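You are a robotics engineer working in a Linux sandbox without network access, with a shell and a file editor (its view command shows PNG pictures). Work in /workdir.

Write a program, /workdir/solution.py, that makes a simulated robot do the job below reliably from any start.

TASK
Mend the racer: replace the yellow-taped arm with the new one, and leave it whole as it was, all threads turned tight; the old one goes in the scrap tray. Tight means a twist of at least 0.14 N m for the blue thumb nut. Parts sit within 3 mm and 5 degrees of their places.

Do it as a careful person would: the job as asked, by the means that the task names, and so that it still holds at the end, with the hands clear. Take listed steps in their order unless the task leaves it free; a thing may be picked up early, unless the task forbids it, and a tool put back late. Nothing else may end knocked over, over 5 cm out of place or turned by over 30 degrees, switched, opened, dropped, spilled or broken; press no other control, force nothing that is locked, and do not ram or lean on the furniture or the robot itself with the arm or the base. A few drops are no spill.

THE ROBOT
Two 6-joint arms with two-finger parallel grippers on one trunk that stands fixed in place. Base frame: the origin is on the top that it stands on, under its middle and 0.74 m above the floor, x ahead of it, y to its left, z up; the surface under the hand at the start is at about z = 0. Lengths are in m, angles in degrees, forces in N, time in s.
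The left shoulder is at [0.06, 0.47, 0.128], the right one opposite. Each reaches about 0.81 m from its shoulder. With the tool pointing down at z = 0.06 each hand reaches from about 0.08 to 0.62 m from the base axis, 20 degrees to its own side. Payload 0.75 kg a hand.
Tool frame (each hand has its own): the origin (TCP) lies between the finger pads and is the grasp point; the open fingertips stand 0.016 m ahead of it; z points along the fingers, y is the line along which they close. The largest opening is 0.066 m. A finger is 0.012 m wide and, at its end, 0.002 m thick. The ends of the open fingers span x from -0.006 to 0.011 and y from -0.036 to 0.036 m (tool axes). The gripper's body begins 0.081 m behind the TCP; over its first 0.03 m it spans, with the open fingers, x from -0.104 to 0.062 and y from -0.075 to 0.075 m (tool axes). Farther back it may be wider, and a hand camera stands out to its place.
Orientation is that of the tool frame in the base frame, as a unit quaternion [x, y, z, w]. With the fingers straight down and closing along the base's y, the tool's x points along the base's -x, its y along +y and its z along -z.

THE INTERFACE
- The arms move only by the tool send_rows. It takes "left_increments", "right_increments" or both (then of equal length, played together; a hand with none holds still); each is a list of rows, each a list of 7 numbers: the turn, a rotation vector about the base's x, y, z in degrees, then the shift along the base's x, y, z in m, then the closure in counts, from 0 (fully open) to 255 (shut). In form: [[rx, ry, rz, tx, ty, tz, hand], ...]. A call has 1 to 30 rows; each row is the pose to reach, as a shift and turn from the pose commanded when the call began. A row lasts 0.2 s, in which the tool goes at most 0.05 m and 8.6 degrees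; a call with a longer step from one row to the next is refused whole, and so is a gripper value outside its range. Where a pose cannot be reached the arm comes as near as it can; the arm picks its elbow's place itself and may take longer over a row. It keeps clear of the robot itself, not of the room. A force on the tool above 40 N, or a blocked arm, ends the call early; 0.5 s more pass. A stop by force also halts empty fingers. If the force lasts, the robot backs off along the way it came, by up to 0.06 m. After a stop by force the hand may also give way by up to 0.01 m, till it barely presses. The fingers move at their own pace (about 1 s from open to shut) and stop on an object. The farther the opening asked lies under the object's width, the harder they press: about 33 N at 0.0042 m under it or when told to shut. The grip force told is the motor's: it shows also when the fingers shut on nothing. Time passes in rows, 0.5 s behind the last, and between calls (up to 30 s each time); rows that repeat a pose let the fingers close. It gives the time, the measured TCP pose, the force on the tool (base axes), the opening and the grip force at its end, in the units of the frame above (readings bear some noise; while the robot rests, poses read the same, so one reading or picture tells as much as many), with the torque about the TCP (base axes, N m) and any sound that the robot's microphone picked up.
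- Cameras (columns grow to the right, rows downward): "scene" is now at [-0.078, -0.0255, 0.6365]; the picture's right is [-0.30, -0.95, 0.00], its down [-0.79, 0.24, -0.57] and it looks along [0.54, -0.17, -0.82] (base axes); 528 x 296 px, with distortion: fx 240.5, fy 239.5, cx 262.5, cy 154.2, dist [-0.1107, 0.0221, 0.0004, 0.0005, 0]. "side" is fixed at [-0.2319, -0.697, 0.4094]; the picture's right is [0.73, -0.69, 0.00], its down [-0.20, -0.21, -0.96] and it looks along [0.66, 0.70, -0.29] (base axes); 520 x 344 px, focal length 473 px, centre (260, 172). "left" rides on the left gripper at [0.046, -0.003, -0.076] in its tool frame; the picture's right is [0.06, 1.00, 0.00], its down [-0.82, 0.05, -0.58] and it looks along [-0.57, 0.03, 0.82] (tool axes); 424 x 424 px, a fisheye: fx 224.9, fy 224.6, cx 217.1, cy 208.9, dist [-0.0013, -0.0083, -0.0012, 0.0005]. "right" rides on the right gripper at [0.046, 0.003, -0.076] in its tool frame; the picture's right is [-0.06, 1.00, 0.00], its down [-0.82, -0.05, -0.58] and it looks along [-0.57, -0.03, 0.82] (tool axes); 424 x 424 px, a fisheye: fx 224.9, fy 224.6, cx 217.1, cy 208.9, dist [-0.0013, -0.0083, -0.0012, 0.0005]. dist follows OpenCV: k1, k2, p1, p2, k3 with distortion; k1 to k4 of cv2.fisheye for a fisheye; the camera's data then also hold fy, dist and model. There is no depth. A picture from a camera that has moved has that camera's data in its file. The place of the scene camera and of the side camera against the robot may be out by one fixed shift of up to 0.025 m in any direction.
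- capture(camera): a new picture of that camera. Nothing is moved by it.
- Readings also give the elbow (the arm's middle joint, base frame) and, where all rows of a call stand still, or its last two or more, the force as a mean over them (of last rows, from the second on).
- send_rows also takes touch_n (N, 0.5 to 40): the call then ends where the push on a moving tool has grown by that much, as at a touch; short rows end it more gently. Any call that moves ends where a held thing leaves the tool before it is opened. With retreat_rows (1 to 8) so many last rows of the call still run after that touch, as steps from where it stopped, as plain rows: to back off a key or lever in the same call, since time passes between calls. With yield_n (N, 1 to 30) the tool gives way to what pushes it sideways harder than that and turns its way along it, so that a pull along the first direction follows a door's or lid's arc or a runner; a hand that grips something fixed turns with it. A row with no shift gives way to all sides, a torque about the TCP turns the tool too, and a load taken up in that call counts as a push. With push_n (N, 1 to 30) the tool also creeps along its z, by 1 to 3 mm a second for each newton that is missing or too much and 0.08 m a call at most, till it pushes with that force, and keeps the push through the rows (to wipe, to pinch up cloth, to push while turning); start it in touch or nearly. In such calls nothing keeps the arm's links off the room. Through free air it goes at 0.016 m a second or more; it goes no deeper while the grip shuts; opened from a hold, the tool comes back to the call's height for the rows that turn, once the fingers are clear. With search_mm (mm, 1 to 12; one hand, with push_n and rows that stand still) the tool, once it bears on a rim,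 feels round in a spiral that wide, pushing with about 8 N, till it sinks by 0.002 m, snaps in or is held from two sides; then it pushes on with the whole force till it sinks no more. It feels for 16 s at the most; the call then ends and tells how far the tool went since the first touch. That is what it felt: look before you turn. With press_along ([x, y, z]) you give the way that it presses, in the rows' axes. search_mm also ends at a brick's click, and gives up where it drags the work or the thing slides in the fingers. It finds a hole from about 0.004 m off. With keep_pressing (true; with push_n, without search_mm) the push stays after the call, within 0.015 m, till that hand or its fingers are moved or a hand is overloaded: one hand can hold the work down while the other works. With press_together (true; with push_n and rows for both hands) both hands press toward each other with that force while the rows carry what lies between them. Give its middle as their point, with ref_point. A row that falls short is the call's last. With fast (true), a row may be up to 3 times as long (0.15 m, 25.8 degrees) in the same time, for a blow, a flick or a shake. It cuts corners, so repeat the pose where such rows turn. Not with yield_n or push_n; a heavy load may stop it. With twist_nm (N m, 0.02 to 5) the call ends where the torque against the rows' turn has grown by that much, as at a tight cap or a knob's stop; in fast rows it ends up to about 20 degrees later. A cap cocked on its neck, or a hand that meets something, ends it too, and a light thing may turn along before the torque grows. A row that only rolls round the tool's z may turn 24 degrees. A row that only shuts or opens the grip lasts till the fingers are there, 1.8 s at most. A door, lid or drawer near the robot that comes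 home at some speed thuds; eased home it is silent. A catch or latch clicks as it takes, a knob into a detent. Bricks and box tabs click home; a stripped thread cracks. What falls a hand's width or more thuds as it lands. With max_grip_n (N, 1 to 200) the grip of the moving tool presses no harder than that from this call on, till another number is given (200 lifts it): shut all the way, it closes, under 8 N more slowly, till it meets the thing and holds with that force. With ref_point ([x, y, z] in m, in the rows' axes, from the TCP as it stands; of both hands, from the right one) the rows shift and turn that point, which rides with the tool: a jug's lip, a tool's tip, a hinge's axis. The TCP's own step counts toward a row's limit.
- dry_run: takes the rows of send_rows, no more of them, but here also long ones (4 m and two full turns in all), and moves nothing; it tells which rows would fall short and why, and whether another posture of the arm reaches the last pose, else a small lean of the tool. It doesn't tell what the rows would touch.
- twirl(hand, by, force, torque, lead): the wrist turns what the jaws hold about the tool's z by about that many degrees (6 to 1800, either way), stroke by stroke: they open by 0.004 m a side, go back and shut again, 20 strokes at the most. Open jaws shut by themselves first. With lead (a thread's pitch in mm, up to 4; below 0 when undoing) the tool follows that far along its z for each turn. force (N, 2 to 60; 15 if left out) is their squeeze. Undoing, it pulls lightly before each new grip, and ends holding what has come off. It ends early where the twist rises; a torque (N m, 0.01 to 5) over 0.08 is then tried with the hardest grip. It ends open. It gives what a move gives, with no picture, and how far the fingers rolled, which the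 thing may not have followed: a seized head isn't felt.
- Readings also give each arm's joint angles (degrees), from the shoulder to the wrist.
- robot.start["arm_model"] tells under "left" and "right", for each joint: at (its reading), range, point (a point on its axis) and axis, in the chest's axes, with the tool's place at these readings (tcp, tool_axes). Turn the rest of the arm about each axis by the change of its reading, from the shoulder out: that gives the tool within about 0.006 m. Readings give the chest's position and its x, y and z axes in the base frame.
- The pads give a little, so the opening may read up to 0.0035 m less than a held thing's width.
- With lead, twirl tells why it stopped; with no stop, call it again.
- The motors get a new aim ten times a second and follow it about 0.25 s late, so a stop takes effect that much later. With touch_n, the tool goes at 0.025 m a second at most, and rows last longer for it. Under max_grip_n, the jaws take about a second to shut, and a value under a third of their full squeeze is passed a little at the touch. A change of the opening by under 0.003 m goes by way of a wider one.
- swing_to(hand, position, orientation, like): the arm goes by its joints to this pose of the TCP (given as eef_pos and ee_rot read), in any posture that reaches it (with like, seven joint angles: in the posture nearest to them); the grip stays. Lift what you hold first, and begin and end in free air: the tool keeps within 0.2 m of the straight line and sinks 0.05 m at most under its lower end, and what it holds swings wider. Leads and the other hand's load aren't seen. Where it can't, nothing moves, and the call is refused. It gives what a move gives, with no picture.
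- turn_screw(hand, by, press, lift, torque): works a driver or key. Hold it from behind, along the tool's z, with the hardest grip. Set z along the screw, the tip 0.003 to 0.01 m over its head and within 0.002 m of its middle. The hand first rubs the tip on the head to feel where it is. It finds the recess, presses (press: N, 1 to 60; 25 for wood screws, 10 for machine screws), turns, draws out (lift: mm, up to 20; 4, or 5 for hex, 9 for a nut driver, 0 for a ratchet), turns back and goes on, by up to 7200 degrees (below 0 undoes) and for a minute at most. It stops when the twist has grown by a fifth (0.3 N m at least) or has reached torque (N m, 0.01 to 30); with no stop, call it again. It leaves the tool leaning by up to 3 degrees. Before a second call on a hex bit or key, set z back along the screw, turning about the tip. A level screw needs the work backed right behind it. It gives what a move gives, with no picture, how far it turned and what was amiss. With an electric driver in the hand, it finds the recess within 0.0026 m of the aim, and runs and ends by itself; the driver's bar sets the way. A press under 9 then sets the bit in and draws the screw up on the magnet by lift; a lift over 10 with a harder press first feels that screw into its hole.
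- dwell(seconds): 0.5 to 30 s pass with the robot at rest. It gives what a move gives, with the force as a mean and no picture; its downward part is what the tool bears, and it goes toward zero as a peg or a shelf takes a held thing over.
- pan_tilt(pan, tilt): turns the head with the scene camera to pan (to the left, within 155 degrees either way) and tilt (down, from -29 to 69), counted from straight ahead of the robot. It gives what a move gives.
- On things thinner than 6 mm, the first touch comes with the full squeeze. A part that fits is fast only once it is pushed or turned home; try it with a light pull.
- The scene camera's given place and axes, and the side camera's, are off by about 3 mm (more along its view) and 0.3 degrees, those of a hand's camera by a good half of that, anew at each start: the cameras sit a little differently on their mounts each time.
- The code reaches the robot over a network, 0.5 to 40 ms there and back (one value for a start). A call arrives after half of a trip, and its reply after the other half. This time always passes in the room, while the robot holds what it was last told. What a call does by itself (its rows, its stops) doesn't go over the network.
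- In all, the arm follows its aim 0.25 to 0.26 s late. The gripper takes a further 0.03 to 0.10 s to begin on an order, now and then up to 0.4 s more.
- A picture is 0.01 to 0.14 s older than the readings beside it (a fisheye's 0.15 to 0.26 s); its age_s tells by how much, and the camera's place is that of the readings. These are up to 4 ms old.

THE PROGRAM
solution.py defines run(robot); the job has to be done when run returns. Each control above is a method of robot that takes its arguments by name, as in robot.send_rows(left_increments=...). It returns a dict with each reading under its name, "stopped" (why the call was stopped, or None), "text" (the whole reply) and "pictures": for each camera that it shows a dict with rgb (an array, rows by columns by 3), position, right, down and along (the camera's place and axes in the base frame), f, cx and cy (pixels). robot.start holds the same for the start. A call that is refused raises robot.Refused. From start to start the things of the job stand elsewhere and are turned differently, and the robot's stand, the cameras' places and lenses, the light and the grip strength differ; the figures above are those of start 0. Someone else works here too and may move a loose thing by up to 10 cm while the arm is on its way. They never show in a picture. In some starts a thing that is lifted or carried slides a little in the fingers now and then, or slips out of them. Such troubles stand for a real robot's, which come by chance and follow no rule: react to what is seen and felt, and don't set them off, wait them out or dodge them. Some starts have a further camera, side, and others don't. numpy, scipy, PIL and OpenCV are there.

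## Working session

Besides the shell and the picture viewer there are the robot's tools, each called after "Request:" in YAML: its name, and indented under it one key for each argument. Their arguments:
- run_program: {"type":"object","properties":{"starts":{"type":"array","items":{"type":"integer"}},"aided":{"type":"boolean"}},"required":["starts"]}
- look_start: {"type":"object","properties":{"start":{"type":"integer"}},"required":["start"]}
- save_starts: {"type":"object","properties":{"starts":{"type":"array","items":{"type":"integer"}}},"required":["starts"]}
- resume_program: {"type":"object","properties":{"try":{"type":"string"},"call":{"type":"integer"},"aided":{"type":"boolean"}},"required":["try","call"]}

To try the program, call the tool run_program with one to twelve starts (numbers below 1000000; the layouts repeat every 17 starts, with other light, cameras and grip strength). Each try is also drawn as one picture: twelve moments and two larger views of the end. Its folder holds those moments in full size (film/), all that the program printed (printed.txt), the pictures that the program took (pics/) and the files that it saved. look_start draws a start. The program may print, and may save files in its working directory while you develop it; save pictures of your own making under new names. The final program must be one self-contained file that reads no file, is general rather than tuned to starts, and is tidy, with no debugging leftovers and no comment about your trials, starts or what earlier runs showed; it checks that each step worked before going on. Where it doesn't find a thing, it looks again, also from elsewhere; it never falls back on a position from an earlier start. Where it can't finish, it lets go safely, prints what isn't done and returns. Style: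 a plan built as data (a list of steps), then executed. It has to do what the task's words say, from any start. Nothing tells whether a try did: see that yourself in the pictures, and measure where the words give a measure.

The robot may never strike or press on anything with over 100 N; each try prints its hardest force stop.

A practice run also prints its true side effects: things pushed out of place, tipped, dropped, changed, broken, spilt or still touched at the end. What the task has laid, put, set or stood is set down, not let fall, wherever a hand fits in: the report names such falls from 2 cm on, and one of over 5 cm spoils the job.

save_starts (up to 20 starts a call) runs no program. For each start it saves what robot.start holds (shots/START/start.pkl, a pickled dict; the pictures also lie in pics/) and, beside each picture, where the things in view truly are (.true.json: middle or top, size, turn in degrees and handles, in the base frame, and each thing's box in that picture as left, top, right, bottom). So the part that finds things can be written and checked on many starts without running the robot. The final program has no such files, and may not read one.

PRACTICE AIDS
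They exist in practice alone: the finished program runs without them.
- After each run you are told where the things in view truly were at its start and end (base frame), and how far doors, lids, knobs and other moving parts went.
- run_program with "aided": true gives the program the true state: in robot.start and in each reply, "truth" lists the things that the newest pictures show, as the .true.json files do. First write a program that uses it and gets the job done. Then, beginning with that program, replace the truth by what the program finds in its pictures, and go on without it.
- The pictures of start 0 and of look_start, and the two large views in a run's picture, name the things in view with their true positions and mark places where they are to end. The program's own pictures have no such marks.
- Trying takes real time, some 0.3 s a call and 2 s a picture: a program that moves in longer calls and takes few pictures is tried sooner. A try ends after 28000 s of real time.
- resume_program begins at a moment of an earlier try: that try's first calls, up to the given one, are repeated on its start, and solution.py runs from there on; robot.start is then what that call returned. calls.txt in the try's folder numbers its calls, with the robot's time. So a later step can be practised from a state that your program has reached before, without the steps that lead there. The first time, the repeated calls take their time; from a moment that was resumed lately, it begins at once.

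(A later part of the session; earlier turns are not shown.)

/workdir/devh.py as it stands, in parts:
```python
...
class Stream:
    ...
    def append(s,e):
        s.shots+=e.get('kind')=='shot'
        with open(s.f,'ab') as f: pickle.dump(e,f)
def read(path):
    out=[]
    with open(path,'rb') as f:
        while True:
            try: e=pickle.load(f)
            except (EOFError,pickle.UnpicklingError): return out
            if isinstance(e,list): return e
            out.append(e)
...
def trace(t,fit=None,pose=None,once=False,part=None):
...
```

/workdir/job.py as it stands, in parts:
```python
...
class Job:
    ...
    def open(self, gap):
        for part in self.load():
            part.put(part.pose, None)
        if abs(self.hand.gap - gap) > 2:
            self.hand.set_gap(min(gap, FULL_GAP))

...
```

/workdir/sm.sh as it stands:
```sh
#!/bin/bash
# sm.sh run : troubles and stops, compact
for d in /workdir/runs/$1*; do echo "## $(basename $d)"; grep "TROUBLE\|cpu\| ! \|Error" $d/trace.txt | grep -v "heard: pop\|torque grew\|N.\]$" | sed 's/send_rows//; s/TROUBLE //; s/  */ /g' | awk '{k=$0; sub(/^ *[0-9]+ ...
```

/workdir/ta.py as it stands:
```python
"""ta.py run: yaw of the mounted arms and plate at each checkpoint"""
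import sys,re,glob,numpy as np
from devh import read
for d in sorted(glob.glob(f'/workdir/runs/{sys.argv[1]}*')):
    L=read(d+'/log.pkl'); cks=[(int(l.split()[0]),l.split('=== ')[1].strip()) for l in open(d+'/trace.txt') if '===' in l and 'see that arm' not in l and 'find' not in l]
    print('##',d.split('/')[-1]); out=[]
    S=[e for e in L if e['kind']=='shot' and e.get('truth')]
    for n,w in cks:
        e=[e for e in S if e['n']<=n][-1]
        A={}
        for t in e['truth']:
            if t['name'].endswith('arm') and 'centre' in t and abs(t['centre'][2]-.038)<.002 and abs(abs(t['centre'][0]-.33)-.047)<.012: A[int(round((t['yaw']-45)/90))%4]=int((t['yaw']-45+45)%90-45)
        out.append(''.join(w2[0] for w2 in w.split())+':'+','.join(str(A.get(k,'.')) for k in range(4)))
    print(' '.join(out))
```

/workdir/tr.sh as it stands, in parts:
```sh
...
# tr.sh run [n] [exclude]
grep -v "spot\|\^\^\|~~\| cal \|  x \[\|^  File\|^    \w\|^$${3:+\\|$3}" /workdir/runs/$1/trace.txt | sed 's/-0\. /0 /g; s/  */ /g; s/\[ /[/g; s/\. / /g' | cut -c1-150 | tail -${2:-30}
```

Request:
run_program:
  starts: [13,2,9,10]
  aided: true

```text
start 13: the program ran to its end; ended at 1070 s after 736 calls; force stops 0; side effects: none; picture: runs/034_start13/film.png
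truly, at the start (base frame, m): arm middle [0.377, -0.172, 0.038], turned -45.0 degrees; arm middle [0.377, -0.078, 0.038], turned 45.0 degrees; arm middle [0.283, -0.078, 0.038], turned 135.0 degrees; arm middle [0.287, -0.34, 0.03], turned 146.0 degrees; silver clamp plate middle [0.33, -0.125, 0.041], turned -90.0 degrees; orange canopy middle [0.33, -0.125, 0.051], turned -90.0 degrees; yellow-taped arm middle [0.283, -0.172, 0.038], turned -135.0 degrees; scrap top [0.42, 0.08, 0.013], turned -90.0 degrees; racer body middle [0.334, -0.125, 0.034], turned -90.0 degrees; green repair board middle [0.33, -0.125, 0.014], turned -90.0 degrees; scrap tray middle [0.42, 0.08, 0.023], turned -90.0 degrees; racer leaflet middle [0.595, -0.06, 0.133], turned -87.0 degrees; landing pad middle [0.366, 0.37, 0.001], its own corners [[0.209, 0.537, 0.001], [0.205, 0.21, 0.001], [0.535, 0.212, 0.001], [0.425, 0.393, 0.001]], 88% lying open
truly, at the end (base frame, m): arm middle [0.377, -0.173, 0.038], turned -45.0 degrees; arm middle [0.377, -0.078, 0.038], turned 46.0 degrees; arm middle [0.283, -0.077, 0.038], turned 135.0 degrees; arm middle [0.282, -0.172, 0.038], turned -135.0 degrees; silver clamp plate middle [0.33, -0.125, 0.041], turned -91.0 degrees; orange canopy middle [0.33, -0.125, 0.051], turned -91.0 degrees; yellow-taped arm middle [0.417, 0.066, 0.034], turned -97.0 degrees; scrap top [0.42, 0.08, 0.013], turned -90.0 degrees; landing pad middle [0.366, 0.37, 0.001], its own corners [[0.209, 0.537, 0.001], [0.205, 0.21, 0.001], [0.535, 0.212, 0.001], [0.425, 0.393, 0.001]], 88% lying open; racer body middle [0.334, -0.125, 0.034], turned -91.0 degrees; green repair board middle [0.329, -0.125, 0.014], turned -90.0 degrees; scrap tray middle [0.42, 0.08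, 0.023], turned -90.0 degrees
The racer is mended.

start 2: the program ran to its end; ended at 1095 s after 713 calls; force stops 0; side effects: none; picture: runs/034_start2/film.png
truly, at the start (base frame, m): arm middle [0.377, -0.122, 0.038], turned -45.0 degrees; arm middle [0.377, -0.028, 0.038], turned 45.0 degrees; arm middle [0.283, -0.028, 0.038], turned 135.0 degrees; arm middle [0.423, -0.27, 0.038], turned 55.0 degrees; silver clamp plate middle [0.33, -0.075, 0.041], turned -90.0 degrees; orange canopy middle [0.33, -0.075, 0.051], turned -90.0 degrees; yellow-taped arm middle [0.283, -0.122, 0.038], turned -135.0 degrees; scrap top [0.42, 0.13, 0.013], turned -90.0 degrees; scrap tray middle [0.42, 0.13, 0.023], turned -90.0 degrees; racer body middle [0.334, -0.075, 0.034], turned -90.0 degrees; green repair board middle [0.33, -0.075, 0.014], turned -90.0 degrees; racer leaflet middle [0.602, -0.066, 0.133], turned -89.0 degrees; landing pad middle [0.366, 0.42, 0.001], its own corners [[0.209, 0.587, 0.001], [0.205, 0.26, 0.001], [0.535, 0.262, 0.001], [0.425, 0.443, 0.001]], 88% lying open; blue wire reel middle [0.699, -0.435, 0.377], turned 90.0 degrees; grey wire reel middle [0.699, 0.315, 0.377], turned 90.0 degrees
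truly, at the end (base frame, m): arm middle [0.377, -0.123, 0.038], turned -45.0 degrees; arm middle [0.377, -0.027, 0.038], turned 46.0 degrees; arm middle [0.283, -0.027, 0.038], turned 133.0 degrees; arm middle [0.282, -0.122, 0.038], turned -136.0 degrees; silver clamp plate middle [0.329, -0.075, 0.041], turned -91.0 degrees; blue thumb nut middle [0.285, -0.075, 0.043], turned 156.0 degrees; blue thumb nut middle [0.373, -0.076, 0.043], turned -167.0 degrees; orange canopy middle [0.329, -0.075, 0.051], turned -90.0 degrees; yellow-taped arm middle [0.42, 0.119, 0.034], turned -99.0 degrees; scrap top [0.42, 0.13, 0.013], turned -90.0 degrees; landing pad middle [0.366, 0.42, 0.001], its own corners [[0.209, 0.587, 0.001], [0.205, 0.26, 0.001], [0.535, 0.262, 0.001], [0.425, 0.443, 0.001]], 88% lying open; scrap tray middle [0.42, 0.13, 0.023], turned -90.0 degrees; racer body middle [0.333, -0.075, 0.034], turned -91.0 degrees; green repair board middle [0.33, -0.075, 0.014], turned -90.0 degrees
The racer is mended.

start 9: the program ran to its end; ended at 1133 s after 735 calls; force stops 0; side effects: none; picture: runs/034_start9/film.png
truly, at the start (base frame, m): arm middle [0.377, -0.172, 0.038], turned -45.0 degrees; arm middle [0.377, -0.078, 0.038], turned 45.0 degrees; arm middle [0.283, -0.078, 0.038], turned 135.0 degrees; arm middle [0.118, -0.08, 0.021], turned 57.0 degrees; silver clamp plate middle [0.33, -0.125, 0.041], turned -90.0 degrees; orange canopy middle [0.33, -0.125, 0.051], turned -90.0 degrees; yellow-taped arm middle [0.283, -0.172, 0.038], turned -135.0 degrees; scrap top [0.42, 0.08, 0.013], turned -90.0 degrees; scrap tray middle [0.42, 0.08, 0.023], turned -90.0 degrees; racer body middle [0.334, -0.125, 0.034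], turned -90.0 degrees; green repair board middle [0.33, -0.125, 0.014], turned -90.0 degrees; racer leaflet middle [0.587, -0.138, 0.133], turned -90.0 degrees; landing pad middle [0.366, 0.37, 0.001], its own corners [[0.209, 0.537, 0.001], [0.205, 0.21, 0.001], [0.535, 0.212, 0.001], [0.425, 0.393, 0.001]], 88% lying open; grey wire reel middle [0.699, 0.265, 0.377], turned 90.0 degrees
truly, at the end (base frame, m): arm middle [0.378, -0.172, 0.038], turned -44.0 degrees; arm middle [0.377, -0.077, 0.038], turned 47.0 degrees; arm middle [0.283, -0.077, 0.038], turned 134.0 degrees; arm middle [0.283, -0.172, 0.038], turned -135.0 degrees; silver clamp plate middle [0.33, -0.125, 0.041], turned -91.0 degrees; orange canopy middle [0.33, -0.125, 0.051], turned -90.0 degrees; yellow-taped arm middle [0.419, 0.066, 0.034], turned -95.0 degrees; scrap top [0.42, 0.08, 0.013], turned -90.0 degrees; landing pad middle [0.366, 0.37, 0.001], its own corners [[0.209, 0.537, 0.001], [0.205, 0.21, 0.001], [0.535, 0.212, 0.001], [0.425, 0.393, 0.001]], 88% lying open; racer body middle [0.334, -0.125, 0.034], turned -91.0 degrees; green repair board middle [0.33, -0.125, 0.014], turned -90.0 degrees; scrap tray middle [0.42, 0.08, 0.023], turned -90.0 degrees
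The racer is mended.

start 10: the program ran to its end; ended at 1020 s after 662 calls; force stops 0; side effects: none; picture: runs/034_start10/film.png
truly, at the start (base frame, m): arm middle [0.377, -0.122, 0.038], turned -45.0 degrees; arm middle [0.377, -0.027, 0.038], turned 45.0 degrees; arm middle [0.283, -0.028, 0.038], turned 135.0 degrees; arm middle [0.4, -0.38, 0.026], turned 37.0 degrees; silver clamp plate middle [0.33, -0.075, 0.041], turned -90.0 degrees; orange canopy middle [0.33, -0.075, 0.051], turned -90.0 degrees; yellow-taped arm middle [0.283, -0.122, 0.038], turned -135.0 degrees; scrap top [0.42, 0.13, 0.013], turned -90.0 degrees; scrap tray middle [0.42, 0.13, 0.023], turned -90.0 degrees; racer body middle [0.334, -0.075, 0.034], turned -90.0 degrees; green repair board middle [0.33, -0.075, 0.014], turned -90.0 degrees; racer leaflet middle [0.583, -0.049, 0.133], turned -90.0 degrees; landing pad middle [0.366, 0.42, 0.001], its own corners [[0.208, 0.587, 0.001], [0.205, 0.26, 0.001], [0.535, 0.262, 0.001], [0.425, 0.443, 0.001]], 88% lying open
truly, at the end (base frame, m): arm middle [0.377, -0.123, 0.038], turned -45.0 degrees; arm middle [0.376, -0.028, 0.038], turned 46.0 degrees; arm middle [0.282, -0.027, 0.038], turned 135.0 degrees; arm middle [0.282, -0.122, 0.038], turned -136.0 degrees; silver clamp plate middle [0.329, -0.075, 0.041], turned -91.0 degrees; orange canopy middle [0.329, -0.075, 0.051], turned -91.0 degrees; yellow-taped arm middle [0.418, 0.119, 0.034], turned -98.0 degrees; scrap top [0.42, 0.13, 0.013], turned -90.0 degrees; landing pad middle [0.366, 0.42, 0.001], its own corners [[0.208, 0.587, 0.001], [0.205, 0.26, 0.001], [0.535, 0.262, 0.001], [0.425, 0.443, 0.001]], 88% lying open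; scrap tray middle [0.42, 0.13, 0.023], turned -90.0 degrees; racer body middle [0.334, -0.075, 0.034], turned -91.0 degrees; green repair board middle [0.33, -0.075, 0.014], turned -90.0 degrees
The racer is mended.
```

```bash
cd /workdir && ./sm.sh 034 && python3 ta.py 034 | sed 's/.*strnois/strnois/' | cut -c1-170; for s in 13 2 9 10; do echo "## $s"; grep "twists\|yaw \|regained" runs/034_start$s/trace.txt | sed 's/  */ /g' | cut -c1-110; done; grep -h " regrip " runs/034*/trace.txt | sed 's/.*\[//; s/\]//' | awk '$3>-8{for(i=1;i<=3;i++){s[i]+=$i*$i}; n++} END{print n, sqrt(s[1]/n), sqrt(s[2]/n), sqrt(s[3]/n)}'
```

```text
## 034_start10
228 lay the taped arm in the scrap tray: the old arm has slid in the fingers
650 ! ['heard: snap']
662 cpu 74
## 034_start13
275 put in the new arm: the new arm has slid in the fingers
724 ! ['heard: snap']
736 cpu 87
## 034_start2
701 ! ['heard: snap']
713 cpu 74
## 034_start9
277 ! ['stopped in row 11 (right hand): the held thing left the tool; the commanded pose is now the measured one']
277 put in the new arm: a move was stopped: stopped in row 11 (right hand): the held thing left the tool; the comm
715 put on the canopy: the canopy has slid in the fingers
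723 ! ['heard: snap']
735 cpu 81
## 034_start10
strnois:0,0,0,0 rtrnol:1,1,0,0 sttcplf:1,1,0,0 stnas:1,1,0,0 sta1s:1,1,0,0 sta2s:1,1,0,0 sta3s:1,1,0,0 rtrnd:1,1,0,0 rtfnd:1,0,0,1 ttfnt:1,0,-1,0 ttrnt:1,0,-1,0 sttcpssr:
## 034_start13
strnois:1,0,-1,-1 rtrnol:1,0,0,0 sttcplf:1,0,0,0 stnas:1,0,0,0 sta1s:1,0,0,0 sta2s:1,0,0,0 sta3s:1,0,0,0 rtrnd:1,0,0,0 rtfnd:1,0,0,1 ttfnt:1,0,0,0 ttrnt:1,0,-1,0 sttcpssr
## 034_start2
strnois:2,-1,0,1 rtrnol:2,0,1,0 sttcplf:2,0,1,0 stnas:2,0,1,0 sta1s:1,0,1,0 sta2s:1,0,1,0 sta3s:1,0,1,0 rtrnd:2,-1,0,1 rtfnd:2,-1,0,1 ttfnt:1,-2,-1,0 ttrnt:1,-2,-1,0 sttc
## 034_start9
strnois:1,0,0,0 rtrnol:2,0,1,0 sttcplf:2,0,1,0 stnas:2,0,1,0 sta1s:2,0,1,0 sta2s:2,0,1,0 sta3s:2,0,1,0 rtrnd:2,0,1,1 rtfnd:3,0,0,1 ttfnt:2,-1,0,1 ttrnt:2,-1,0,1 sttcpssr:
## 13
 585 890.6 regained [ 0.04 -0.89 -0.56 -0.09 0.14 0.16]
 601 914.4 regained [-0.01 -0.91 -0.52 0. -0.02 -0.01]
 619 933.3 yaw -105.0
 627 942.2 twists 0.038 [0.08 0.04 0.1 0.04 0.07 0.05 0.08 0.13] gap 20.6
 633 948.0 yaw -168.0
 641 956.9 twists 0.038 [0.1 0.1 0.14 0.13 0.18 0.16 0.17 0.16] gap 20.0
 647 962.8 yaw 138.0
 655 971.8 twists 0.038 [0.22 0.21 0.15 0.1 0.06 0.29 0.18 0.23] gap 20.2
 661 977.4 yaw 104.0
 666 983.0 twists 0.038 [0.29 0.18 0.23 0.13 0.1 0.1 0.29 0.29] gap 19.9
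 669 985.7 yaw 93.0
 688 1009.1 yaw 129.0
 695 1017.0 twists 0.050 [0. 0.15 0.12 0.06 0.23 0.26 0.3 0.31] gap 20.3
 698 1019.6 yaw 105.0
## 2
 581 930.8 regained [ 0.03 -0.95 -0.41 -0.07 0.16 0.04]
 599 957.4 regained [-0.04 -0.94 -0.47 0.07 0.1 -0.06]
 620 980.9 yaw -119.0
 628 989.8 twists 0.038 [0.15 0.11 0.13 0.13 0.17 0.16 0.22 0.24] gap 20.2
 635 996.9 yaw 178.0
 641 1003.6 twists 0.038 [0.22 0.24 0.18 0.16 0.13 0.16 0.25 0.29] gap 20.0
 644 1006.3 yaw 156.0
 665 1033.0 yaw -153.0
 670 1038.5 twists 0.028 [0. 0. 0. 0.18 0.07 0.24 0.29 0.37] gap 20.2
 673 1041.2 yaw -167.0
## 9
 279 465.9 regained [-0.02 -0.81 -0.66 0.04 0.18 -0.01]
 593 957.2 regained [-0.02 -0.91 -0.52 -0.12 0. 0.02]
 609 981.4 regained [ 0.01 -0.89 -0.57 -0. 0.01 0.01]
 630 1005.6 yaw -133.0
 638 1014.8 twists 0.032 [0.06 0.11 0.09 0.1 0.09 0.09 0.12 0.1 ] gap 20.2
 643 1019.5 yaw 173.0
 651 1028.7 twists 0.032 [0.11 0.14 0.13 0.17 0.13 0.18 0.17 0.19] gap 20.3
 656 1033.2 yaw 110.0
 663 1041.2 twists 0.032 [0.19 0.1 0.05 0.16 0.25 0.25 0.21 0.35] gap 20.5
 666 1043.9 yaw 78.0
 685 1067.5 yaw -134.0
 689 1072.1 twists 0.022 [0. 0. 0. 0.18 0.29 0.26 0.31] gap 20.2
 692 1074.8 yaw -159.0
## 10
 522 845.3 regained [ 0.04 -0.85 -0.65 0.09 0.12 -0.09]
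 540 871.7 regained [ 0.01 -0.9 -0.53 -0.07 0.07 -0.09]
 559 892.5 yaw -23.0
 567 901.7 twists 0.023 [0.08 0.09 0.1 0.09 0.14 0.17 0.07 0.07] gap 20.3
 573 907.6 yaw -82.0
 581 916.7 twists 0.023 [0.13 0.15 0.15 0.23 0.16 0.22 0.27 0.27] gap 20.6
 587 922.6 yaw -145.0
 592 928.3 twists 0.023 [0.22 0.27 0.27 0.12 0.07 0.17 0.22 0.27] gap 20.3
 595 931.0 yaw -161.0
 616 958.2 yaw -166.0
 622 965.1 twists 0.023 [0. 0. 0.26 0.24 0.09 0.1 0.3 0.28] gap 20.1
 625 967.8 yaw -175.0
138 0.732377 0.824999 0.836625
```

```bash
cd /workdir && cat > tn.py <<'E'
"""tn.py run: true total turn of the nuts since they were set on, twist reached"""
import glob,numpy as np,sys
from devh import read
for d in sorted(glob.glob(f'runs/{sys.argv[1]}*')):
    L=read(d+'/log.pkl'); T=open(d+'/trace.txt').read().split('\n'); out=[]
    for nm,x in (('front',.286),('rear',.374)):
        a=[int(l.split()[0]) for l in T if f'=== set the {nm} nut' in l]
        if not a: continue
        tot=0; last=None; cmd=0; q0=None; marks=[]
        cks={int(l.split()[0]):l for l in T if '===' in l and nm in l and int(l.split()[0])>a[0]}
        for e in L:
            if e['n']<a[0]-1: continue
            if e['kind']=='send_rows':
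                s='right' if 'right_increments' in e['k'] else 'left'; q=e['o'][s+'_joint angles'][6]
                if q0 is not None and e['k'][s+'_increments'][-1][6]==255 and abs(e['o'][s+'_eef_pos'][0]-x)<.02: cmd+=abs(q-q0)
                q0=q
            if e['kind']=='shot' and e.get('truth'):
                t=[t for t in e['truth'] if 'nut' in t['name'] and abs(t['centre'][0]-x)<.012 and t['centre'][2]>.04]
                if t:
                    if last is not None: dy=last-t[0]['yaw']; tot+=dy+360*round((cmd-dy)/360)
                    last=t[0]['yaw']; cmd=0; z=t[0]['centre'][2]
            if e['n'] in cks: marks.append(int(tot))
        out.append(f'{nm} {marks}')
    print(d[5:],*out)
E
python3 tn.py 031; python3 tn.py 033; python3 tn.py 034
```

```text
031_start0 front [2274, 2333] rear [2102, 2240]
031_start11 front [2260, 2324] rear [2126, 2251]
031_start12 front [2269, 2328] rear [2115, 2251]
031_start14 front [2477, 2538] rear [2107, 2238]
031_start16 front [2265, 2330] rear [2118, 2248]
031_start3 front [2288, 2350] rear [2105, 2238]
031_start6 front [2245, 2321] rear [2116, 2201]
031_start7 front [2270, 2320] rear [2150, 2259]
033_start1 front [1917, 2056, 2252] rear [2290, 2292]
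033_start10
033_start13 front [1913, 2115, 2263] rear [2266, 2277]
033_start15 front [1918, 2085, 2254] rear [2281, 2286]
033_start2 front [1917, 2113, 2259] rear [2280, 2282]
033_start4 front [1917, 2099, 2263] rear [2265, 2276]
033_start8 front [1912, 2104, 2228] rear [2271, 2284]
033_start9 front [2261, 2244, 2309] rear [2150, 2233]
034_start10 front [1912, 2123, 2261] rear [1915, 2267, 2277]
034_start13 front [1916, 2120, 2282] rear [1924, 2242, 2266]
034_start2 front [1915, 2156, 2241] rear [1918, 2259, 2274]
034_start9 front [1919, 2121, 2270] rear [1916, 2236, 2261]
```

```bash
cd /workdir && cat > inject.txt <<'E'
3:0.2 4:0.2 -1:5
3:0.45 4:0.5 -1:5
3:0.7 4:0.35 -1:5
3:0.35 4:0.1 -1:5
5:0.25 6:0.2 7:0.3 8:0.8 -1:9
5:0.5 6:0.45 7:0.6 8:0.5 -1:9
5:0.1 6:0.7 7:0.15 8:0.9 -1:9
5:0.4 6:0.35 7:0.45 8:0.65 -1:9
E
```

```text
(no output)
```

Request:
run_program:
  starts: [0,10,4,14,3,2,7,16]
  aided: true

```text
start 0: the program ran to its end; ended at 793 s after 220 calls; force stops 0; side effects: none; picture: runs/035_start0/film.png
truly, at the start (base frame, m): arm middle [0.377, -0.172, 0.038], turned -45.0 degrees; arm middle [0.377, -0.077, 0.038], turned 45.0 degrees; arm middle [0.283, -0.078, 0.038], turned 135.0 degrees; arm middle [0.386, -0.367, 0.03], turned 39.0 degrees; silver clamp plate middle [0.33, -0.125, 0.041], turned -90.0 degrees; orange canopy middle [0.33, -0.125, 0.051], turned -90.0 degrees; yellow-taped arm middle [0.283, -0.172, 0.038], turned -135.0 degrees; scrap top [0.42, 0.08, 0.013], turned -90.0 degrees; scrap tray middle [0.42, 0.08, 0.023], turned -90.0 degrees; racer body middle [0.334, -0.125, 0.034], turned -90.0 degrees; green repair board middle [0.33, -0.125, 0.014], turned -90.0 degrees; racer leaflet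 middle [0.608, -0.134, 0.133], turned -91.0 degrees; landing pad middle [0.366, 0.37, 0.001], its own corners [[0.208, 0.537, 0.001], [0.205, 0.21, 0.001], [0.535, 0.212, 0.001], [0.425, 0.393, 0.001]], 88% lying open; grey wire reel middle [0.699, 0.265, 0.377], turned 90.0 degrees
truly, at the end (base frame, m): arm middle [0.377, -0.173, 0.038], turned -45.0 degrees; arm middle [0.377, -0.078, 0.038], turned 45.0 degrees; arm middle [0.282, -0.078, 0.038], turned 135.0 degrees; arm middle [0.386, -0.367, 0.03], turned 39.0 degrees; silver clamp plate middle [0.33, -0.125, 0.041], turned -90.0 degrees; blue thumb nut middle [0.286, -0.125, 0.044], turned -90.0 degrees; blue thumb nut middle [0.374, -0.125, 0.044], turned -90.0 degrees; orange canopy middle [0.317, -0.164, 0.054], turned -92.0 degrees; yellow-taped arm middle [0.282, -0.173, 0.038], turned -135.0 degrees; scrap top [0.42, 0.08, 0.013], turned -90.0 degrees; landing pad middle [0.366, 0.37, 0.001], its own corners [[0.208, 0.537, 0.001], [0.205, 0.21, 0.001], [0.535, 0.212, 0.001], [0.425, 0.393, 0.001]], 88% lying open; racer body middle [0.334, -0.125, 0.034], turned -90.0 degrees; green repair board middle [0.33, -0.125, 0.014], turned -90.0 degrees
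Could not take off the canopy: no grip takes the canopy to its place.
Not done: take off the canopy; take off the front nut; take off the rear nut; take off the clamp plate; lay the taped arm in the scrap tray; put in the new arm; see that arm 1 sits on its pins; see that arm 2 sits on its pins; see that arm 3 sits on its pins; put on the clamp plate; set the front nut on its stud; run the front nut on loosely; set the rear nut on its stud; run the rear nut on loosely; see that the clamp plate lies flat; set the new arm straight; set the arm 1 straight; set the arm 2 straight; set the arm 3 straight; run the rear nut down; run the front nut down; turn the front nut tight; turn the rear nut tight; see that the clamp plate still sits right; put on the canopy

start 10: the program ran to its end; ended at 601 s after 316 calls; force stops 0; side effects: none; picture: runs/035_start10/film.png
truly, at the start (base frame, m): arm middle [0.377, -0.122, 0.038], turned -45.0 degrees; arm middle [0.377, -0.027, 0.038], turned 45.0 degrees; arm middle [0.283, -0.028, 0.038], turned 135.0 degrees; arm middle [0.4, -0.38, 0.026], turned 37.0 degrees; silver clamp plate middle [0.33, -0.075, 0.041], turned -90.0 degrees; orange canopy middle [0.33, -0.075, 0.051], turned -90.0 degrees; yellow-taped arm middle [0.283, -0.122, 0.038], turned -135.0 degrees; scrap top [0.42, 0.13, 0.013], turned -90.0 degrees; scrap tray middle [0.42, 0.13, 0.023], turned -90.0 degrees; racer body middle [0.334, -0.075, 0.034], turned -90.0 degrees; green repair board middle [0.33, -0.075, 0.014], turned -90.0 degrees; racer leaflet middle [0.583, -0.049, 0.133], turned -90.0 degrees; landing pad middle [0.366, 0.42, 0.001], its own corners [[0.208, 0.587, 0.001], [0.205, 0.26, 0.001], [0.535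, 0.262, 0.001], [0.425, 0.443, 0.001]], 88% lying open
truly, at the end (base frame, m): arm middle [0.377, -0.122, 0.038], turned -45.0 degrees; arm middle [0.377, -0.027, 0.038], turned 45.0 degrees; arm middle [0.283, -0.028, 0.038], turned 135.0 degrees; arm middle [0.401, -0.38, 0.026], turned 37.0 degrees; silver clamp plate middle [0.33, -0.075, 0.041], turned -90.0 degrees; blue thumb nut middle [0.286, -0.075, 0.044], turned -90.0 degrees; blue thumb nut middle [0.374, -0.075, 0.044], turned -90.0 degrees; orange canopy middle [0.32, -0.333, 0.023], turned -60.0 degrees; yellow-taped arm middle [0.283, -0.122, 0.038], turned -135.0 degrees; scrap top [0.42, 0.13, 0.013], turned -90.0 degrees; landing pad middle [0.366, 0.42, 0.001], its own corners [[0.208, 0.587, 0.001], [0.205, 0.26, 0.001], [0.535, 0.262, 0.001], [0.425, 0.443, 0.001]], 88% lying open; racer body middle [0.334, -0.075, 0.034], turned -90.0 degrees; scrap tray middle [0.42, 0.13, 0.023], turned -90.0 degrees; green repair board middle [0.33, -0.075, 0.014], turned -90.0 degrees
Could not take off the canopy: a pose is out of reach.
Not done: take off the canopy; take off the front nut; take off the rear nut; take off the clamp plate; lay the taped arm in the scrap tray; put in the new arm; see that arm 1 sits on its pins; see that arm 2 sits on its pins; see that arm 3 sits on its pins; put on the clamp plate; set the front nut on its stud; run the front nut on loosely; set the rear nut on its stud; run the rear nut on loosely; see that the clamp plate lies flat; set the new arm straight; set the arm 1 straight; set the arm 2 straight; set the arm 3 straight; run the rear nut down; run the front nut down; turn the front nut tight; turn the rear nut tight; see that the clamp plate still sits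 right; put on the canopy

start 4: the program ran to its end; ended at 641 s after 172 calls; force stops 0; side effects: none; picture: runs/035_start4/film.png
truly, at the start (base frame, m): arm middle [0.377, -0.072, 0.038], turned -45.0 degrees; arm middle [0.377, 0.023, 0.038], turned 45.0 degrees; arm middle [0.283, 0.022, 0.038], turned 135.0 degrees; arm middle [0.405, -0.199, 0.038], turned -109.0 degrees; silver clamp plate middle [0.33, -0.025, 0.041], turned -90.0 degrees; orange canopy middle [0.33, -0.025, 0.051], turned -90.0 degrees; yellow-taped arm middle [0.283, -0.072, 0.038], turned -135.0 degrees; scrap top [0.42, 0.18, 0.013], turned -90.0 degrees; scrap tray middle [0.42, 0.18, 0.023], turned -90.0 degrees; racer body middle [0.334, -0.025, 0.034], turned -90.0 degrees; green repair board middle [0.33, -0.025, 0.014], turned -90.0 degrees; racer leaflet middle [0.595, -0.026, 0.133], turned -92.0 degrees; landing pad middle [0.366, 0.47, 0.001], its own corners [[0.208, 0.637, 0.001], [0.205, 0.31, 0.001], [0.535, 0.312, 0.001], [0.425, 0.493, 0.001]], 88% lying open
truly, at the end (base frame, m): arm middle [0.377, -0.073, 0.038], turned -45.0 degrees; arm middle [0.377, 0.022, 0.038], turned 45.0 degrees; arm middle [0.282, 0.022, 0.038], turned 135.0 degrees; arm middle [0.405, -0.199, 0.038], turned -109.0 degrees; silver clamp plate middle [0.33, -0.025, 0.041], turned -90.0 degrees; blue thumb nut middle [0.286, -0.025, 0.044], turned -90.0 degrees; blue thumb nut middle [0.374, -0.025, 0.044], turned -90.0 degrees; orange canopy middle [0.325, -0.071, 0.055], turned 87.0 degrees; yellow-taped arm middle [0.282, -0.073, 0.038], turned -135.0 degrees; scrap top [0.42, 0.18, 0.013], turned -90.0 degrees; landing pad middle [0.366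, 0.47, 0.001], its own corners [[0.208, 0.637, 0.001], [0.205, 0.31, 0.001], [0.535, 0.312, 0.001], [0.425, 0.493, 0.001]], 88% lying open; scrap tray middle [0.42, 0.18, 0.023], turned -90.0 degrees; racer body middle [0.334, -0.025, 0.034], turned -90.0 degrees
Could not take off the canopy: no grip takes the canopy to its place.
Not done: take off the canopy; take off the front nut; take off the rear nut; take off the clamp plate; lay the taped arm in the scrap tray; put in the new arm; see that arm 1 sits on its pins; see that arm 2 sits on its pins; see that arm 3 sits on its pins; put on the clamp plate; set the front nut on its stud; run the front nut on loosely; set the rear nut on its stud; run the rear nut on loosely; see that the clamp plate lies flat; set the new arm straight; set the arm 1 straight; set the arm 2 straight; set the arm 3 straight; run the rear nut down; run the front nut down; turn the front nut tight; turn the rear nut tight; see that the clamp plate still sits right; put on the canopy

start 14: the program ran to its end; ended at 459 s after 223 calls; force stops 0; side effects: none; picture: runs/035_start14/film.png
truly, at the start (base frame, m): arm middle [0.377, -0.022, 0.038], turned -45.0 degrees; arm middle [0.377, 0.073, 0.038], turned 45.0 degrees; arm middle [0.283, 0.072, 0.038], turned 135.0 degrees; arm middle [0.379, -0.155, 0.03], turned 95.0 degrees; silver clamp plate middle [0.33, 0.025, 0.041], turned -90.0 degrees; orange canopy middle [0.33, 0.025, 0.051], turned -90.0 degrees; yellow-taped arm middle [0.283, -0.022, 0.038], turned -135.0 degrees; scrap top [0.42, 0.23, 0.013], turned -90.0 degrees; scrap tray middle [0.42, 0.23, 0.023], turned -90.0 degrees; racer body middle [0.334, 0.025, 0.034], turned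 -90.0 degrees; green repair board middle [0.33, 0.025, 0.014], turned -90.0 degrees; racer leaflet middle [0.608, 0.08, 0.133], turned -89.0 degrees; landing pad middle [0.366, 0.52, 0.001], its own corners [[0.208, 0.687, 0.001], [0.205, 0.36, 0.001], [0.535, 0.362, 0.001], [0.425, 0.543, 0.001]], 88% lying open; grey wire reel middle [0.699, 0.415, 0.377], turned 90.0 degrees
truly, at the end (base frame, m): arm middle [0.376, -0.021, 0.038], turned -45.0 degrees; arm middle [0.377, 0.073, 0.038], turned 44.0 degrees; arm middle [0.282, 0.073, 0.038], turned 135.0 degrees; arm middle [0.379, -0.155, 0.03], turned 95.0 degrees; silver clamp plate middle [0.329, 0.026, 0.041], turned -90.0 degrees; blue thumb nut middle [0.325, 0.089, 0.016], turned -98.0 degrees; blue thumb nut middle [0.373, 0.026, 0.043], turned -90.0 degrees; orange canopy middle [0.28, -0.176, 0.023], turned 168.0 degrees; yellow-taped arm middle [0.282, -0.022, 0.038], turned -134.0 degrees; scrap top [0.42, 0.23, 0.013], turned -90.0 degrees; landing pad middle [0.366, 0.52, 0.001], its own corners [[0.208, 0.687, 0.001], [0.205, 0.36, 0.001], [0.535, 0.362, 0.001], [0.425, 0.543, 0.001]], 88% lying open; scrap tray middle [0.42, 0.23, 0.023], turned -90.0 degrees
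Could not take off the front nut: no grip takes the front nut to its place.
Not done: take off the front nut; take off the rear nut; take off the clamp plate; lay the taped arm in the scrap tray; put in the new arm; see that arm 1 sits on its pins; see that arm 2 sits on its pins; see that arm 3 sits on its pins; put on the clamp plate; set the front nut on its stud; run the front nut on loosely; set the rear nut on its stud; run the rear nut on loosely; see that the clamp plate lies flat; set the new arm straight; set the arm 1 straight; set the arm 2 straight; set the arm 3 straight; run the rear nut down; run the front nut down; turn the front nut tight; turn the rear nut tight; see that the clamp plate still sits right; put on the canopy

start 3: the program ran to its end; ended at 598 s after 314 calls; force stops 0; side effects: none; picture: runs/035_start3/film.png
truly, at the start (base frame, m): arm middle [0.377, -0.172, 0.038], turned -45.0 degrees; arm middle [0.377, -0.078, 0.038], turned 45.0 degrees; arm middle [0.283, -0.078, 0.038], turned 135.0 degrees; arm middle [0.368, -0.371, 0.03], turned -168.0 degrees; silver clamp plate middle [0.33, -0.125, 0.041], turned -90.0 degrees; orange canopy middle [0.33, -0.125, 0.051], turned -90.0 degrees; yellow-taped arm middle [0.283, -0.172, 0.038], turned -135.0 degrees; scrap top [0.42, 0.08, 0.013], turned -90.0 degrees; racer body middle [0.334, -0.125, 0.034], turned -90.0 degrees; scrap tray middle [0.42, 0.08, 0.023], turned -90.0 degrees; green repair board middle [0.33, -0.125, 0.014], turned -90.0 degrees; racer leaflet middle [0.594, -0.112, 0.133], turned -90.0 degrees; blue wire reel middle [0.699, -0.485, 0.377], turned 90.0 degrees; landing pad middle [0.366, 0.37, 0.001], its own corners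 [[0.209, 0.537, 0.001], [0.205, 0.21, 0.001], [0.535, 0.212, 0.001], [0.425, 0.393, 0.001]], 88% lying open
truly, at the end (base frame, m): arm middle [0.377, -0.173, 0.038], turned -45.0 degrees; arm middle [0.377, -0.078, 0.038], turned 46.0 degrees; arm middle [0.282, -0.078, 0.038], turned 135.0 degrees; arm middle [0.368, -0.371, 0.03], turned -168.0 degrees; silver clamp plate middle [0.28, 0.058, 0.016], turned -103.0 degrees; blue thumb nut middle [0.338, -0.202, 0.016], turned -152.0 degrees; blue thumb nut middle [0.319, -0.043, 0.016], turned 98.0 degrees; orange canopy middle [0.298, -0.281, 0.023], turned -90.0 degrees; yellow-taped arm middle [0.27, -0.145, 0.034], turned -157.0 degrees; scrap top [0.42, 0.08, 0.013], turned -90.0 degrees; landing pad middle [0.366, 0.37, 0.001], its own corners [[0.209, 0.537, 0.001], [0.205, 0.21, 0.001], [0.535, 0.212, 0.001], [0.425, 0.393, 0.001]], 88% lying open; racer body middle [0.334, -0.125, 0.034], turned -90.0 degrees; green repair board middle [0.33, -0.125, 0.014], turned -90.0 degrees; scrap tray middle [0.42, 0.08, 0.023], turned -90.0 degrees
Could not lay the taped arm in the scrap tray: no grip takes the old arm to its place.
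Not done: lay the taped arm in the scrap tray; put in the new arm; see that arm 1 sits on its pins; see that arm 2 sits on its pins; see that arm 3 sits on its pins; put on the clamp plate; set the front nut on its stud; run the front nut on loosely; set the rear nut on its stud; run the rear nut on loosely; see that the clamp plate lies flat; set the new arm straight; set the arm 1 straight; set the arm 2 straight; set the arm 3 straight; run the rear nut down; run the front nut down; turn the front nut tight; turn the rear nut tight; see that the clamp plate still sits right; put on the canopy

start 2: the program ran to its end; ended at 722 s after 401 calls; force stops 0; side effects: none; picture: runs/035_start2/film.png
truly, at the start (base frame, m): arm middle [0.377, -0.122, 0.038], turned -45.0 degrees; arm middle [0.377, -0.028, 0.038], turned 45.0 degrees; arm middle [0.283, -0.028, 0.038], turned 135.0 degrees; arm middle [0.423, -0.27, 0.038], turned 55.0 degrees; silver clamp plate middle [0.33, -0.075, 0.041], turned -90.0 degrees; orange canopy middle [0.33, -0.075, 0.051], turned -90.0 degrees; yellow-taped arm middle [0.283, -0.122, 0.038], turned -135.0 degrees; scrap top [0.42, 0.13, 0.013], turned -90.0 degrees; scrap tray middle [0.42, 0.13, 0.023], turned -90.0 degrees; racer body middle [0.334, -0.075, 0.034], turned -90.0 degrees; green repair board middle [0.33, -0.075, 0.014], turned -90.0 degrees; racer leaflet middle [0.602, -0.066, 0.133], turned -89.0 degrees; landing pad middle [0.366, 0.42, 0.001], its own corners [[0.209, 0.587, 0.001], [0.205, 0.26, 0.001], [0.535, 0.262, 0.001], [0.425, 0.443, 0.001]], 88% lying open; blue wire reel middle [0.699, -0.435, 0.377], turned 90.0 degrees; grey wire reel middle [0.699, 0.315, 0.377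], turned 90.0 degrees
truly, at the end (base frame, m): arm middle [0.378, -0.122, 0.038], turned -43.0 degrees; arm middle [0.376, -0.028, 0.038], turned 46.0 degrees; arm middle [0.282, -0.029, 0.038], turned 135.0 degrees; arm middle [0.334, -0.149, 0.021], turned -18.0 degrees; silver clamp plate middle [0.294, -0.307, 0.016], turned -90.0 degrees; blue thumb nut middle [0.317, 0.014, 0.016], turned -147.0 degrees; blue thumb nut middle [0.214, -0.185, 0.016], turned -56.0 degrees; orange canopy middle [0.315, -0.225, 0.023], turned -90.0 degrees; yellow-taped arm middle [0.425, 0.133, 0.034], turned -108.0 degrees; scrap top [0.42, 0.13, 0.013], turned -90.0 degrees; landing pad middle [0.366, 0.42, 0.001], its own corners [[0.209, 0.587, 0.001], [0.205, 0.26, 0.001], [0.535, 0.262, 0.001], [0.425, 0.443, 0.001]], 88% lying open; scrap tray middle [0.42, 0.13, 0.023], turned -90.0 degrees; racer body middle [0.334, -0.076, 0.034], turned -90.0 degrees; green repair board middle [0.33, -0.075, 0.014], turned -90.0 degrees
Could not put in the new arm: no grip takes the new arm to its place.
Not done: put in the new arm; see that arm 1 sits on its pins; see that arm 2 sits on its pins; see that arm 3 sits on its pins; put on the clamp plate; set the front nut on its stud; run the front nut on loosely; set the rear nut on its stud; run the rear nut on loosely; see that the clamp plate lies flat; set the new arm straight; set the arm 1 straight; set the arm 2 straight; set the arm 3 straight; run the rear nut down; run the front nut down; turn the front nut tight; turn the rear nut tight; see that the clamp plate still sits right; put on the canopy

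start 7: the program ran to its end; ended at 547 s after 267 calls; force stops 0; side effects: none; picture: runs/035_start7/film.png
truly, at the start (base frame, m): arm middle [0.377, -0.072, 0.038], turned -45.0 degrees; arm middle [0.377, 0.023, 0.038], turned 45.0 degrees; arm middle [0.283, 0.022, 0.038], turned 135.0 degrees; arm middle [0.235, -0.264, 0.03], turned 61.0 degrees; silver clamp plate middle [0.33, -0.025, 0.041], turned -90.0 degrees; orange canopy middle [0.33, -0.025, 0.051], turned -90.0 degrees; yellow-taped arm middle [0.283, -0.072, 0.038], turned -135.0 degrees; scrap top [0.42, 0.18, 0.013], turned -90.0 degrees; scrap tray middle [0.42, 0.18, 0.023], turned -90.0 degrees; racer body middle [0.334, -0.025, 0.034], turned -90.0 degrees; green repair board middle [0.33, -0.025, 0.014], turned -90.0 degrees; racer leaflet middle [0.605, 0.029, 0.133], turned -88.0 degrees; landing pad middle [0.366, 0.47, 0.001], its own corners [[0.208, 0.637, 0.001], [0.205, 0.31, 0.001], [0.535, 0.312, 0.001], [0.425, 0.493, 0.001]], 88% lying open
truly, at the end (base frame, m): arm middle [0.377, -0.072, 0.038], turned -44.0 degrees; arm middle [0.376, 0.022, 0.038], turned 46.0 degrees; arm middle [0.283, 0.022, 0.038], turned 134.0 degrees; arm middle [0.235, -0.264, 0.03], turned 61.0 degrees; silver clamp plate middle [0.33, -0.026, 0.041], turned -90.0 degrees; blue thumb nut middle [0.412, -0.156, 0.016], turned -146.0 degrees; blue thumb nut middle [0.33, -0.087, 0.019], turned 128.0 degrees; orange canopy middle [0.331, -0.174, 0.023], turned -180.0 degrees; yellow-taped arm middle [0.282, -0.073, 0.038], turned -135.0 degrees; scrap top [0.42, 0.18, 0.013], turned -90.0 degrees; landing pad middle [0.366, 0.47, 0.001], its own corners [[0.208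, 0.637, 0.001], [0.205, 0.31, 0.001], [0.535, 0.312, 0.001], [0.425, 0.493, 0.001]], 88% lying open; scrap tray middle [0.42, 0.18, 0.023], turned -90.0 degrees
Could not take off the rear nut: no grip takes the rear nut to its place.
Not done: take off the rear nut; take off the clamp plate; lay the taped arm in the scrap tray; put in the new arm; see that arm 1 sits on its pins; see that arm 2 sits on its pins; see that arm 3 sits on its pins; put on the clamp plate; set the front nut on its stud; run the front nut on loosely; set the rear nut on its stud; run the rear nut on loosely; see that the clamp plate lies flat; set the new arm straight; set the arm 1 straight; set the arm 2 straight; set the arm 3 straight; run the rear nut down; run the front nut down; turn the front nut tight; turn the rear nut tight; see that the clamp plate still sits right; put on the canopy

start 16: the program ran to its end; ended at 874 s after 521 calls; force stops 0; side effects: none; picture: runs/035_start16/film.png
truly, at the start (base frame, m): arm middle [0.377, -0.022, 0.038], turned -45.0 degrees; arm middle [0.377, 0.072, 0.038], turned 45.0 degrees; arm middle [0.283, 0.072, 0.038], turned 135.0 degrees; arm middle [0.313, -0.186, 0.03], turned 146.0 degrees; silver clamp plate middle [0.33, 0.025, 0.041], turned -90.0 degrees; orange canopy middle [0.33, 0.025, 0.051], turned -90.0 degrees; yellow-taped arm middle [0.283, -0.022, 0.038], turned -135.0 degrees; scrap top [0.42, 0.23, 0.013], turned -90.0 degrees; racer body middle [0.334, 0.025, 0.034], turned -90.0 degrees; green repair board middle [0.33, 0.025, 0.014], turned -90.0 degrees; scrap tray middle [0.42, 0.23, 0.023], turned -90.0 degrees; racer leaflet middle [0.605, 0.085, 0.133], turned -90.0 degrees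; landing pad middle [0.366, 0.52, 0.001], its own corners [[0.209, 0.687, 0.001], [0.205, 0.36, 0.001], [0.535, 0.362, 0.001], [0.425, 0.543, 0.001]], 88% lying open
truly, at the end (base frame, m): arm middle [0.376, -0.023, 0.038], turned -47.0 degrees; arm middle [0.377, 0.072, 0.038], turned 44.0 degrees; arm middle [0.282, 0.072, 0.038], turned 135.0 degrees; arm middle [0.282, -0.022, 0.038], turned -135.0 degrees; silver clamp plate middle [0.287, 0.239, 0.016], turned -87.0 degrees; blue thumb nut middle [0.324, 0.118, 0.016], turned -55.0 degrees; blue thumb nut middle [0.287, 0.158, 0.016], turned -40.0 degrees; orange canopy middle [0.321, -0.11, 0.023], turned -92.0 degrees; yellow-taped arm middle [0.421, 0.229, 0.034], turned -103.0 degrees; scrap top [0.42, 0.23, 0.013], turned -90.0 degrees; racer body middle [0.333, 0.025, 0.034], turned -90.0 degrees; green repair board middle [0.33, 0.025, 0.014], turned -90.0 degrees; scrap tray middle [0.42, 0.23, 0.023], turned -90.0 degrees; racer leaflet middle [0.605, 0.085, 0.133], turned -90.0 degrees; landing pad middle [0.366, 0.52, 0.001], its own corners [[0.209, 0.687, 0.001], [0.205, 0.36, 0.001], [0.535, 0.362, 0.001], [0.425, 0.543, 0.001]], 88% lying open
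EXC SystemError('cut')
```

```bash
cd /workdir && ls && wc -l geo.py sight.py parts.py hand.py job.py main.py devh.py && cat sm.sh seg.sh && ls runs | tail -20
```

```text
P1.json
V.pkl
__pycache__
ba.py
build.py
devh.py
dump.py
dv.py
e1.py
e2.py
ed.py
exphead.py
fake.py
geo.py
hand.py
head.txt
inject.txt
job.py
kin0.py
lib0.py
main.py
model0.py
mont.py
moves.pkl
moves.py
parts.py
pics
rect.py
runs
seg.sh
shots
sight.py
sl.py
sm.sh
sol_dev.py
sol_fallback1.py
solution.py
start0
sysid.py
t1.py
t10.py
t11.py
t12.py
t13.py
t14.py
t15.py
t16.py
t17.py
t18.py
t19.py
t2.py
t20.py
t3.py
t4.py
t5.py
t6.py
t7.py
t8.py
t9.py
ta.py
tf.py
tn.py
tp.py
tq.py
tr.sh
trk0.py
tt.py
v
  173 geo.py
  215 sight.py
  174 parts.py
  207 hand.py
  781 job.py
   57 main.py
  132 devh.py
 1739 total
#!/bin/bash
# sm.sh run : troubles and stops, compact
for d in /workdir/runs/$1*; do echo "## $(basename $d)"; grep "TROUBLE\|cpu\| ! \|Error" $d/trace.txt | grep -v "heard: pop\|torque grew\|N.\]$" | sed 's/send_rows//; s/TROUBLE //; s/  */ /g' | awk '{k=$0; sub(/^ *[0-9]+ [0-9.]+ /,"",k); if(k!=p){ if(c>1) printf " x%d",c; printf "%s%s %s", (p?"\n":""), $1, substr(k,1,110); c=1} else c++; p=k} END{print ""}'; done
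#!/bin/bash
# seg.sh run from to [exclude]
awk -v a=$2 -v b=$3 '$1+0>=a && $1+0<=b' /workdir/runs/$1/trace.txt | grep -v "  x \[\| body ${4:+\\|$4}" | sed 's/-0\. /0 /g; s/  */ /g; s/\[ /[/g; s/\. / /g' | awk '{k=$0; sub(/^ *[0-9]+ [0-9.]+ /,"",k); if(k!=p) print; p=k}' | cut -c1-${W:-140}
033_start1
033_start10
033_start13
033_start15
033_start2
033_start4
033_start8
033_start9
034_start10
034_start13
034_start2
034_start9
035_start0
035_start10
035_start14
035_start16
035_start2
035_start3
035_start4
035_start7
```

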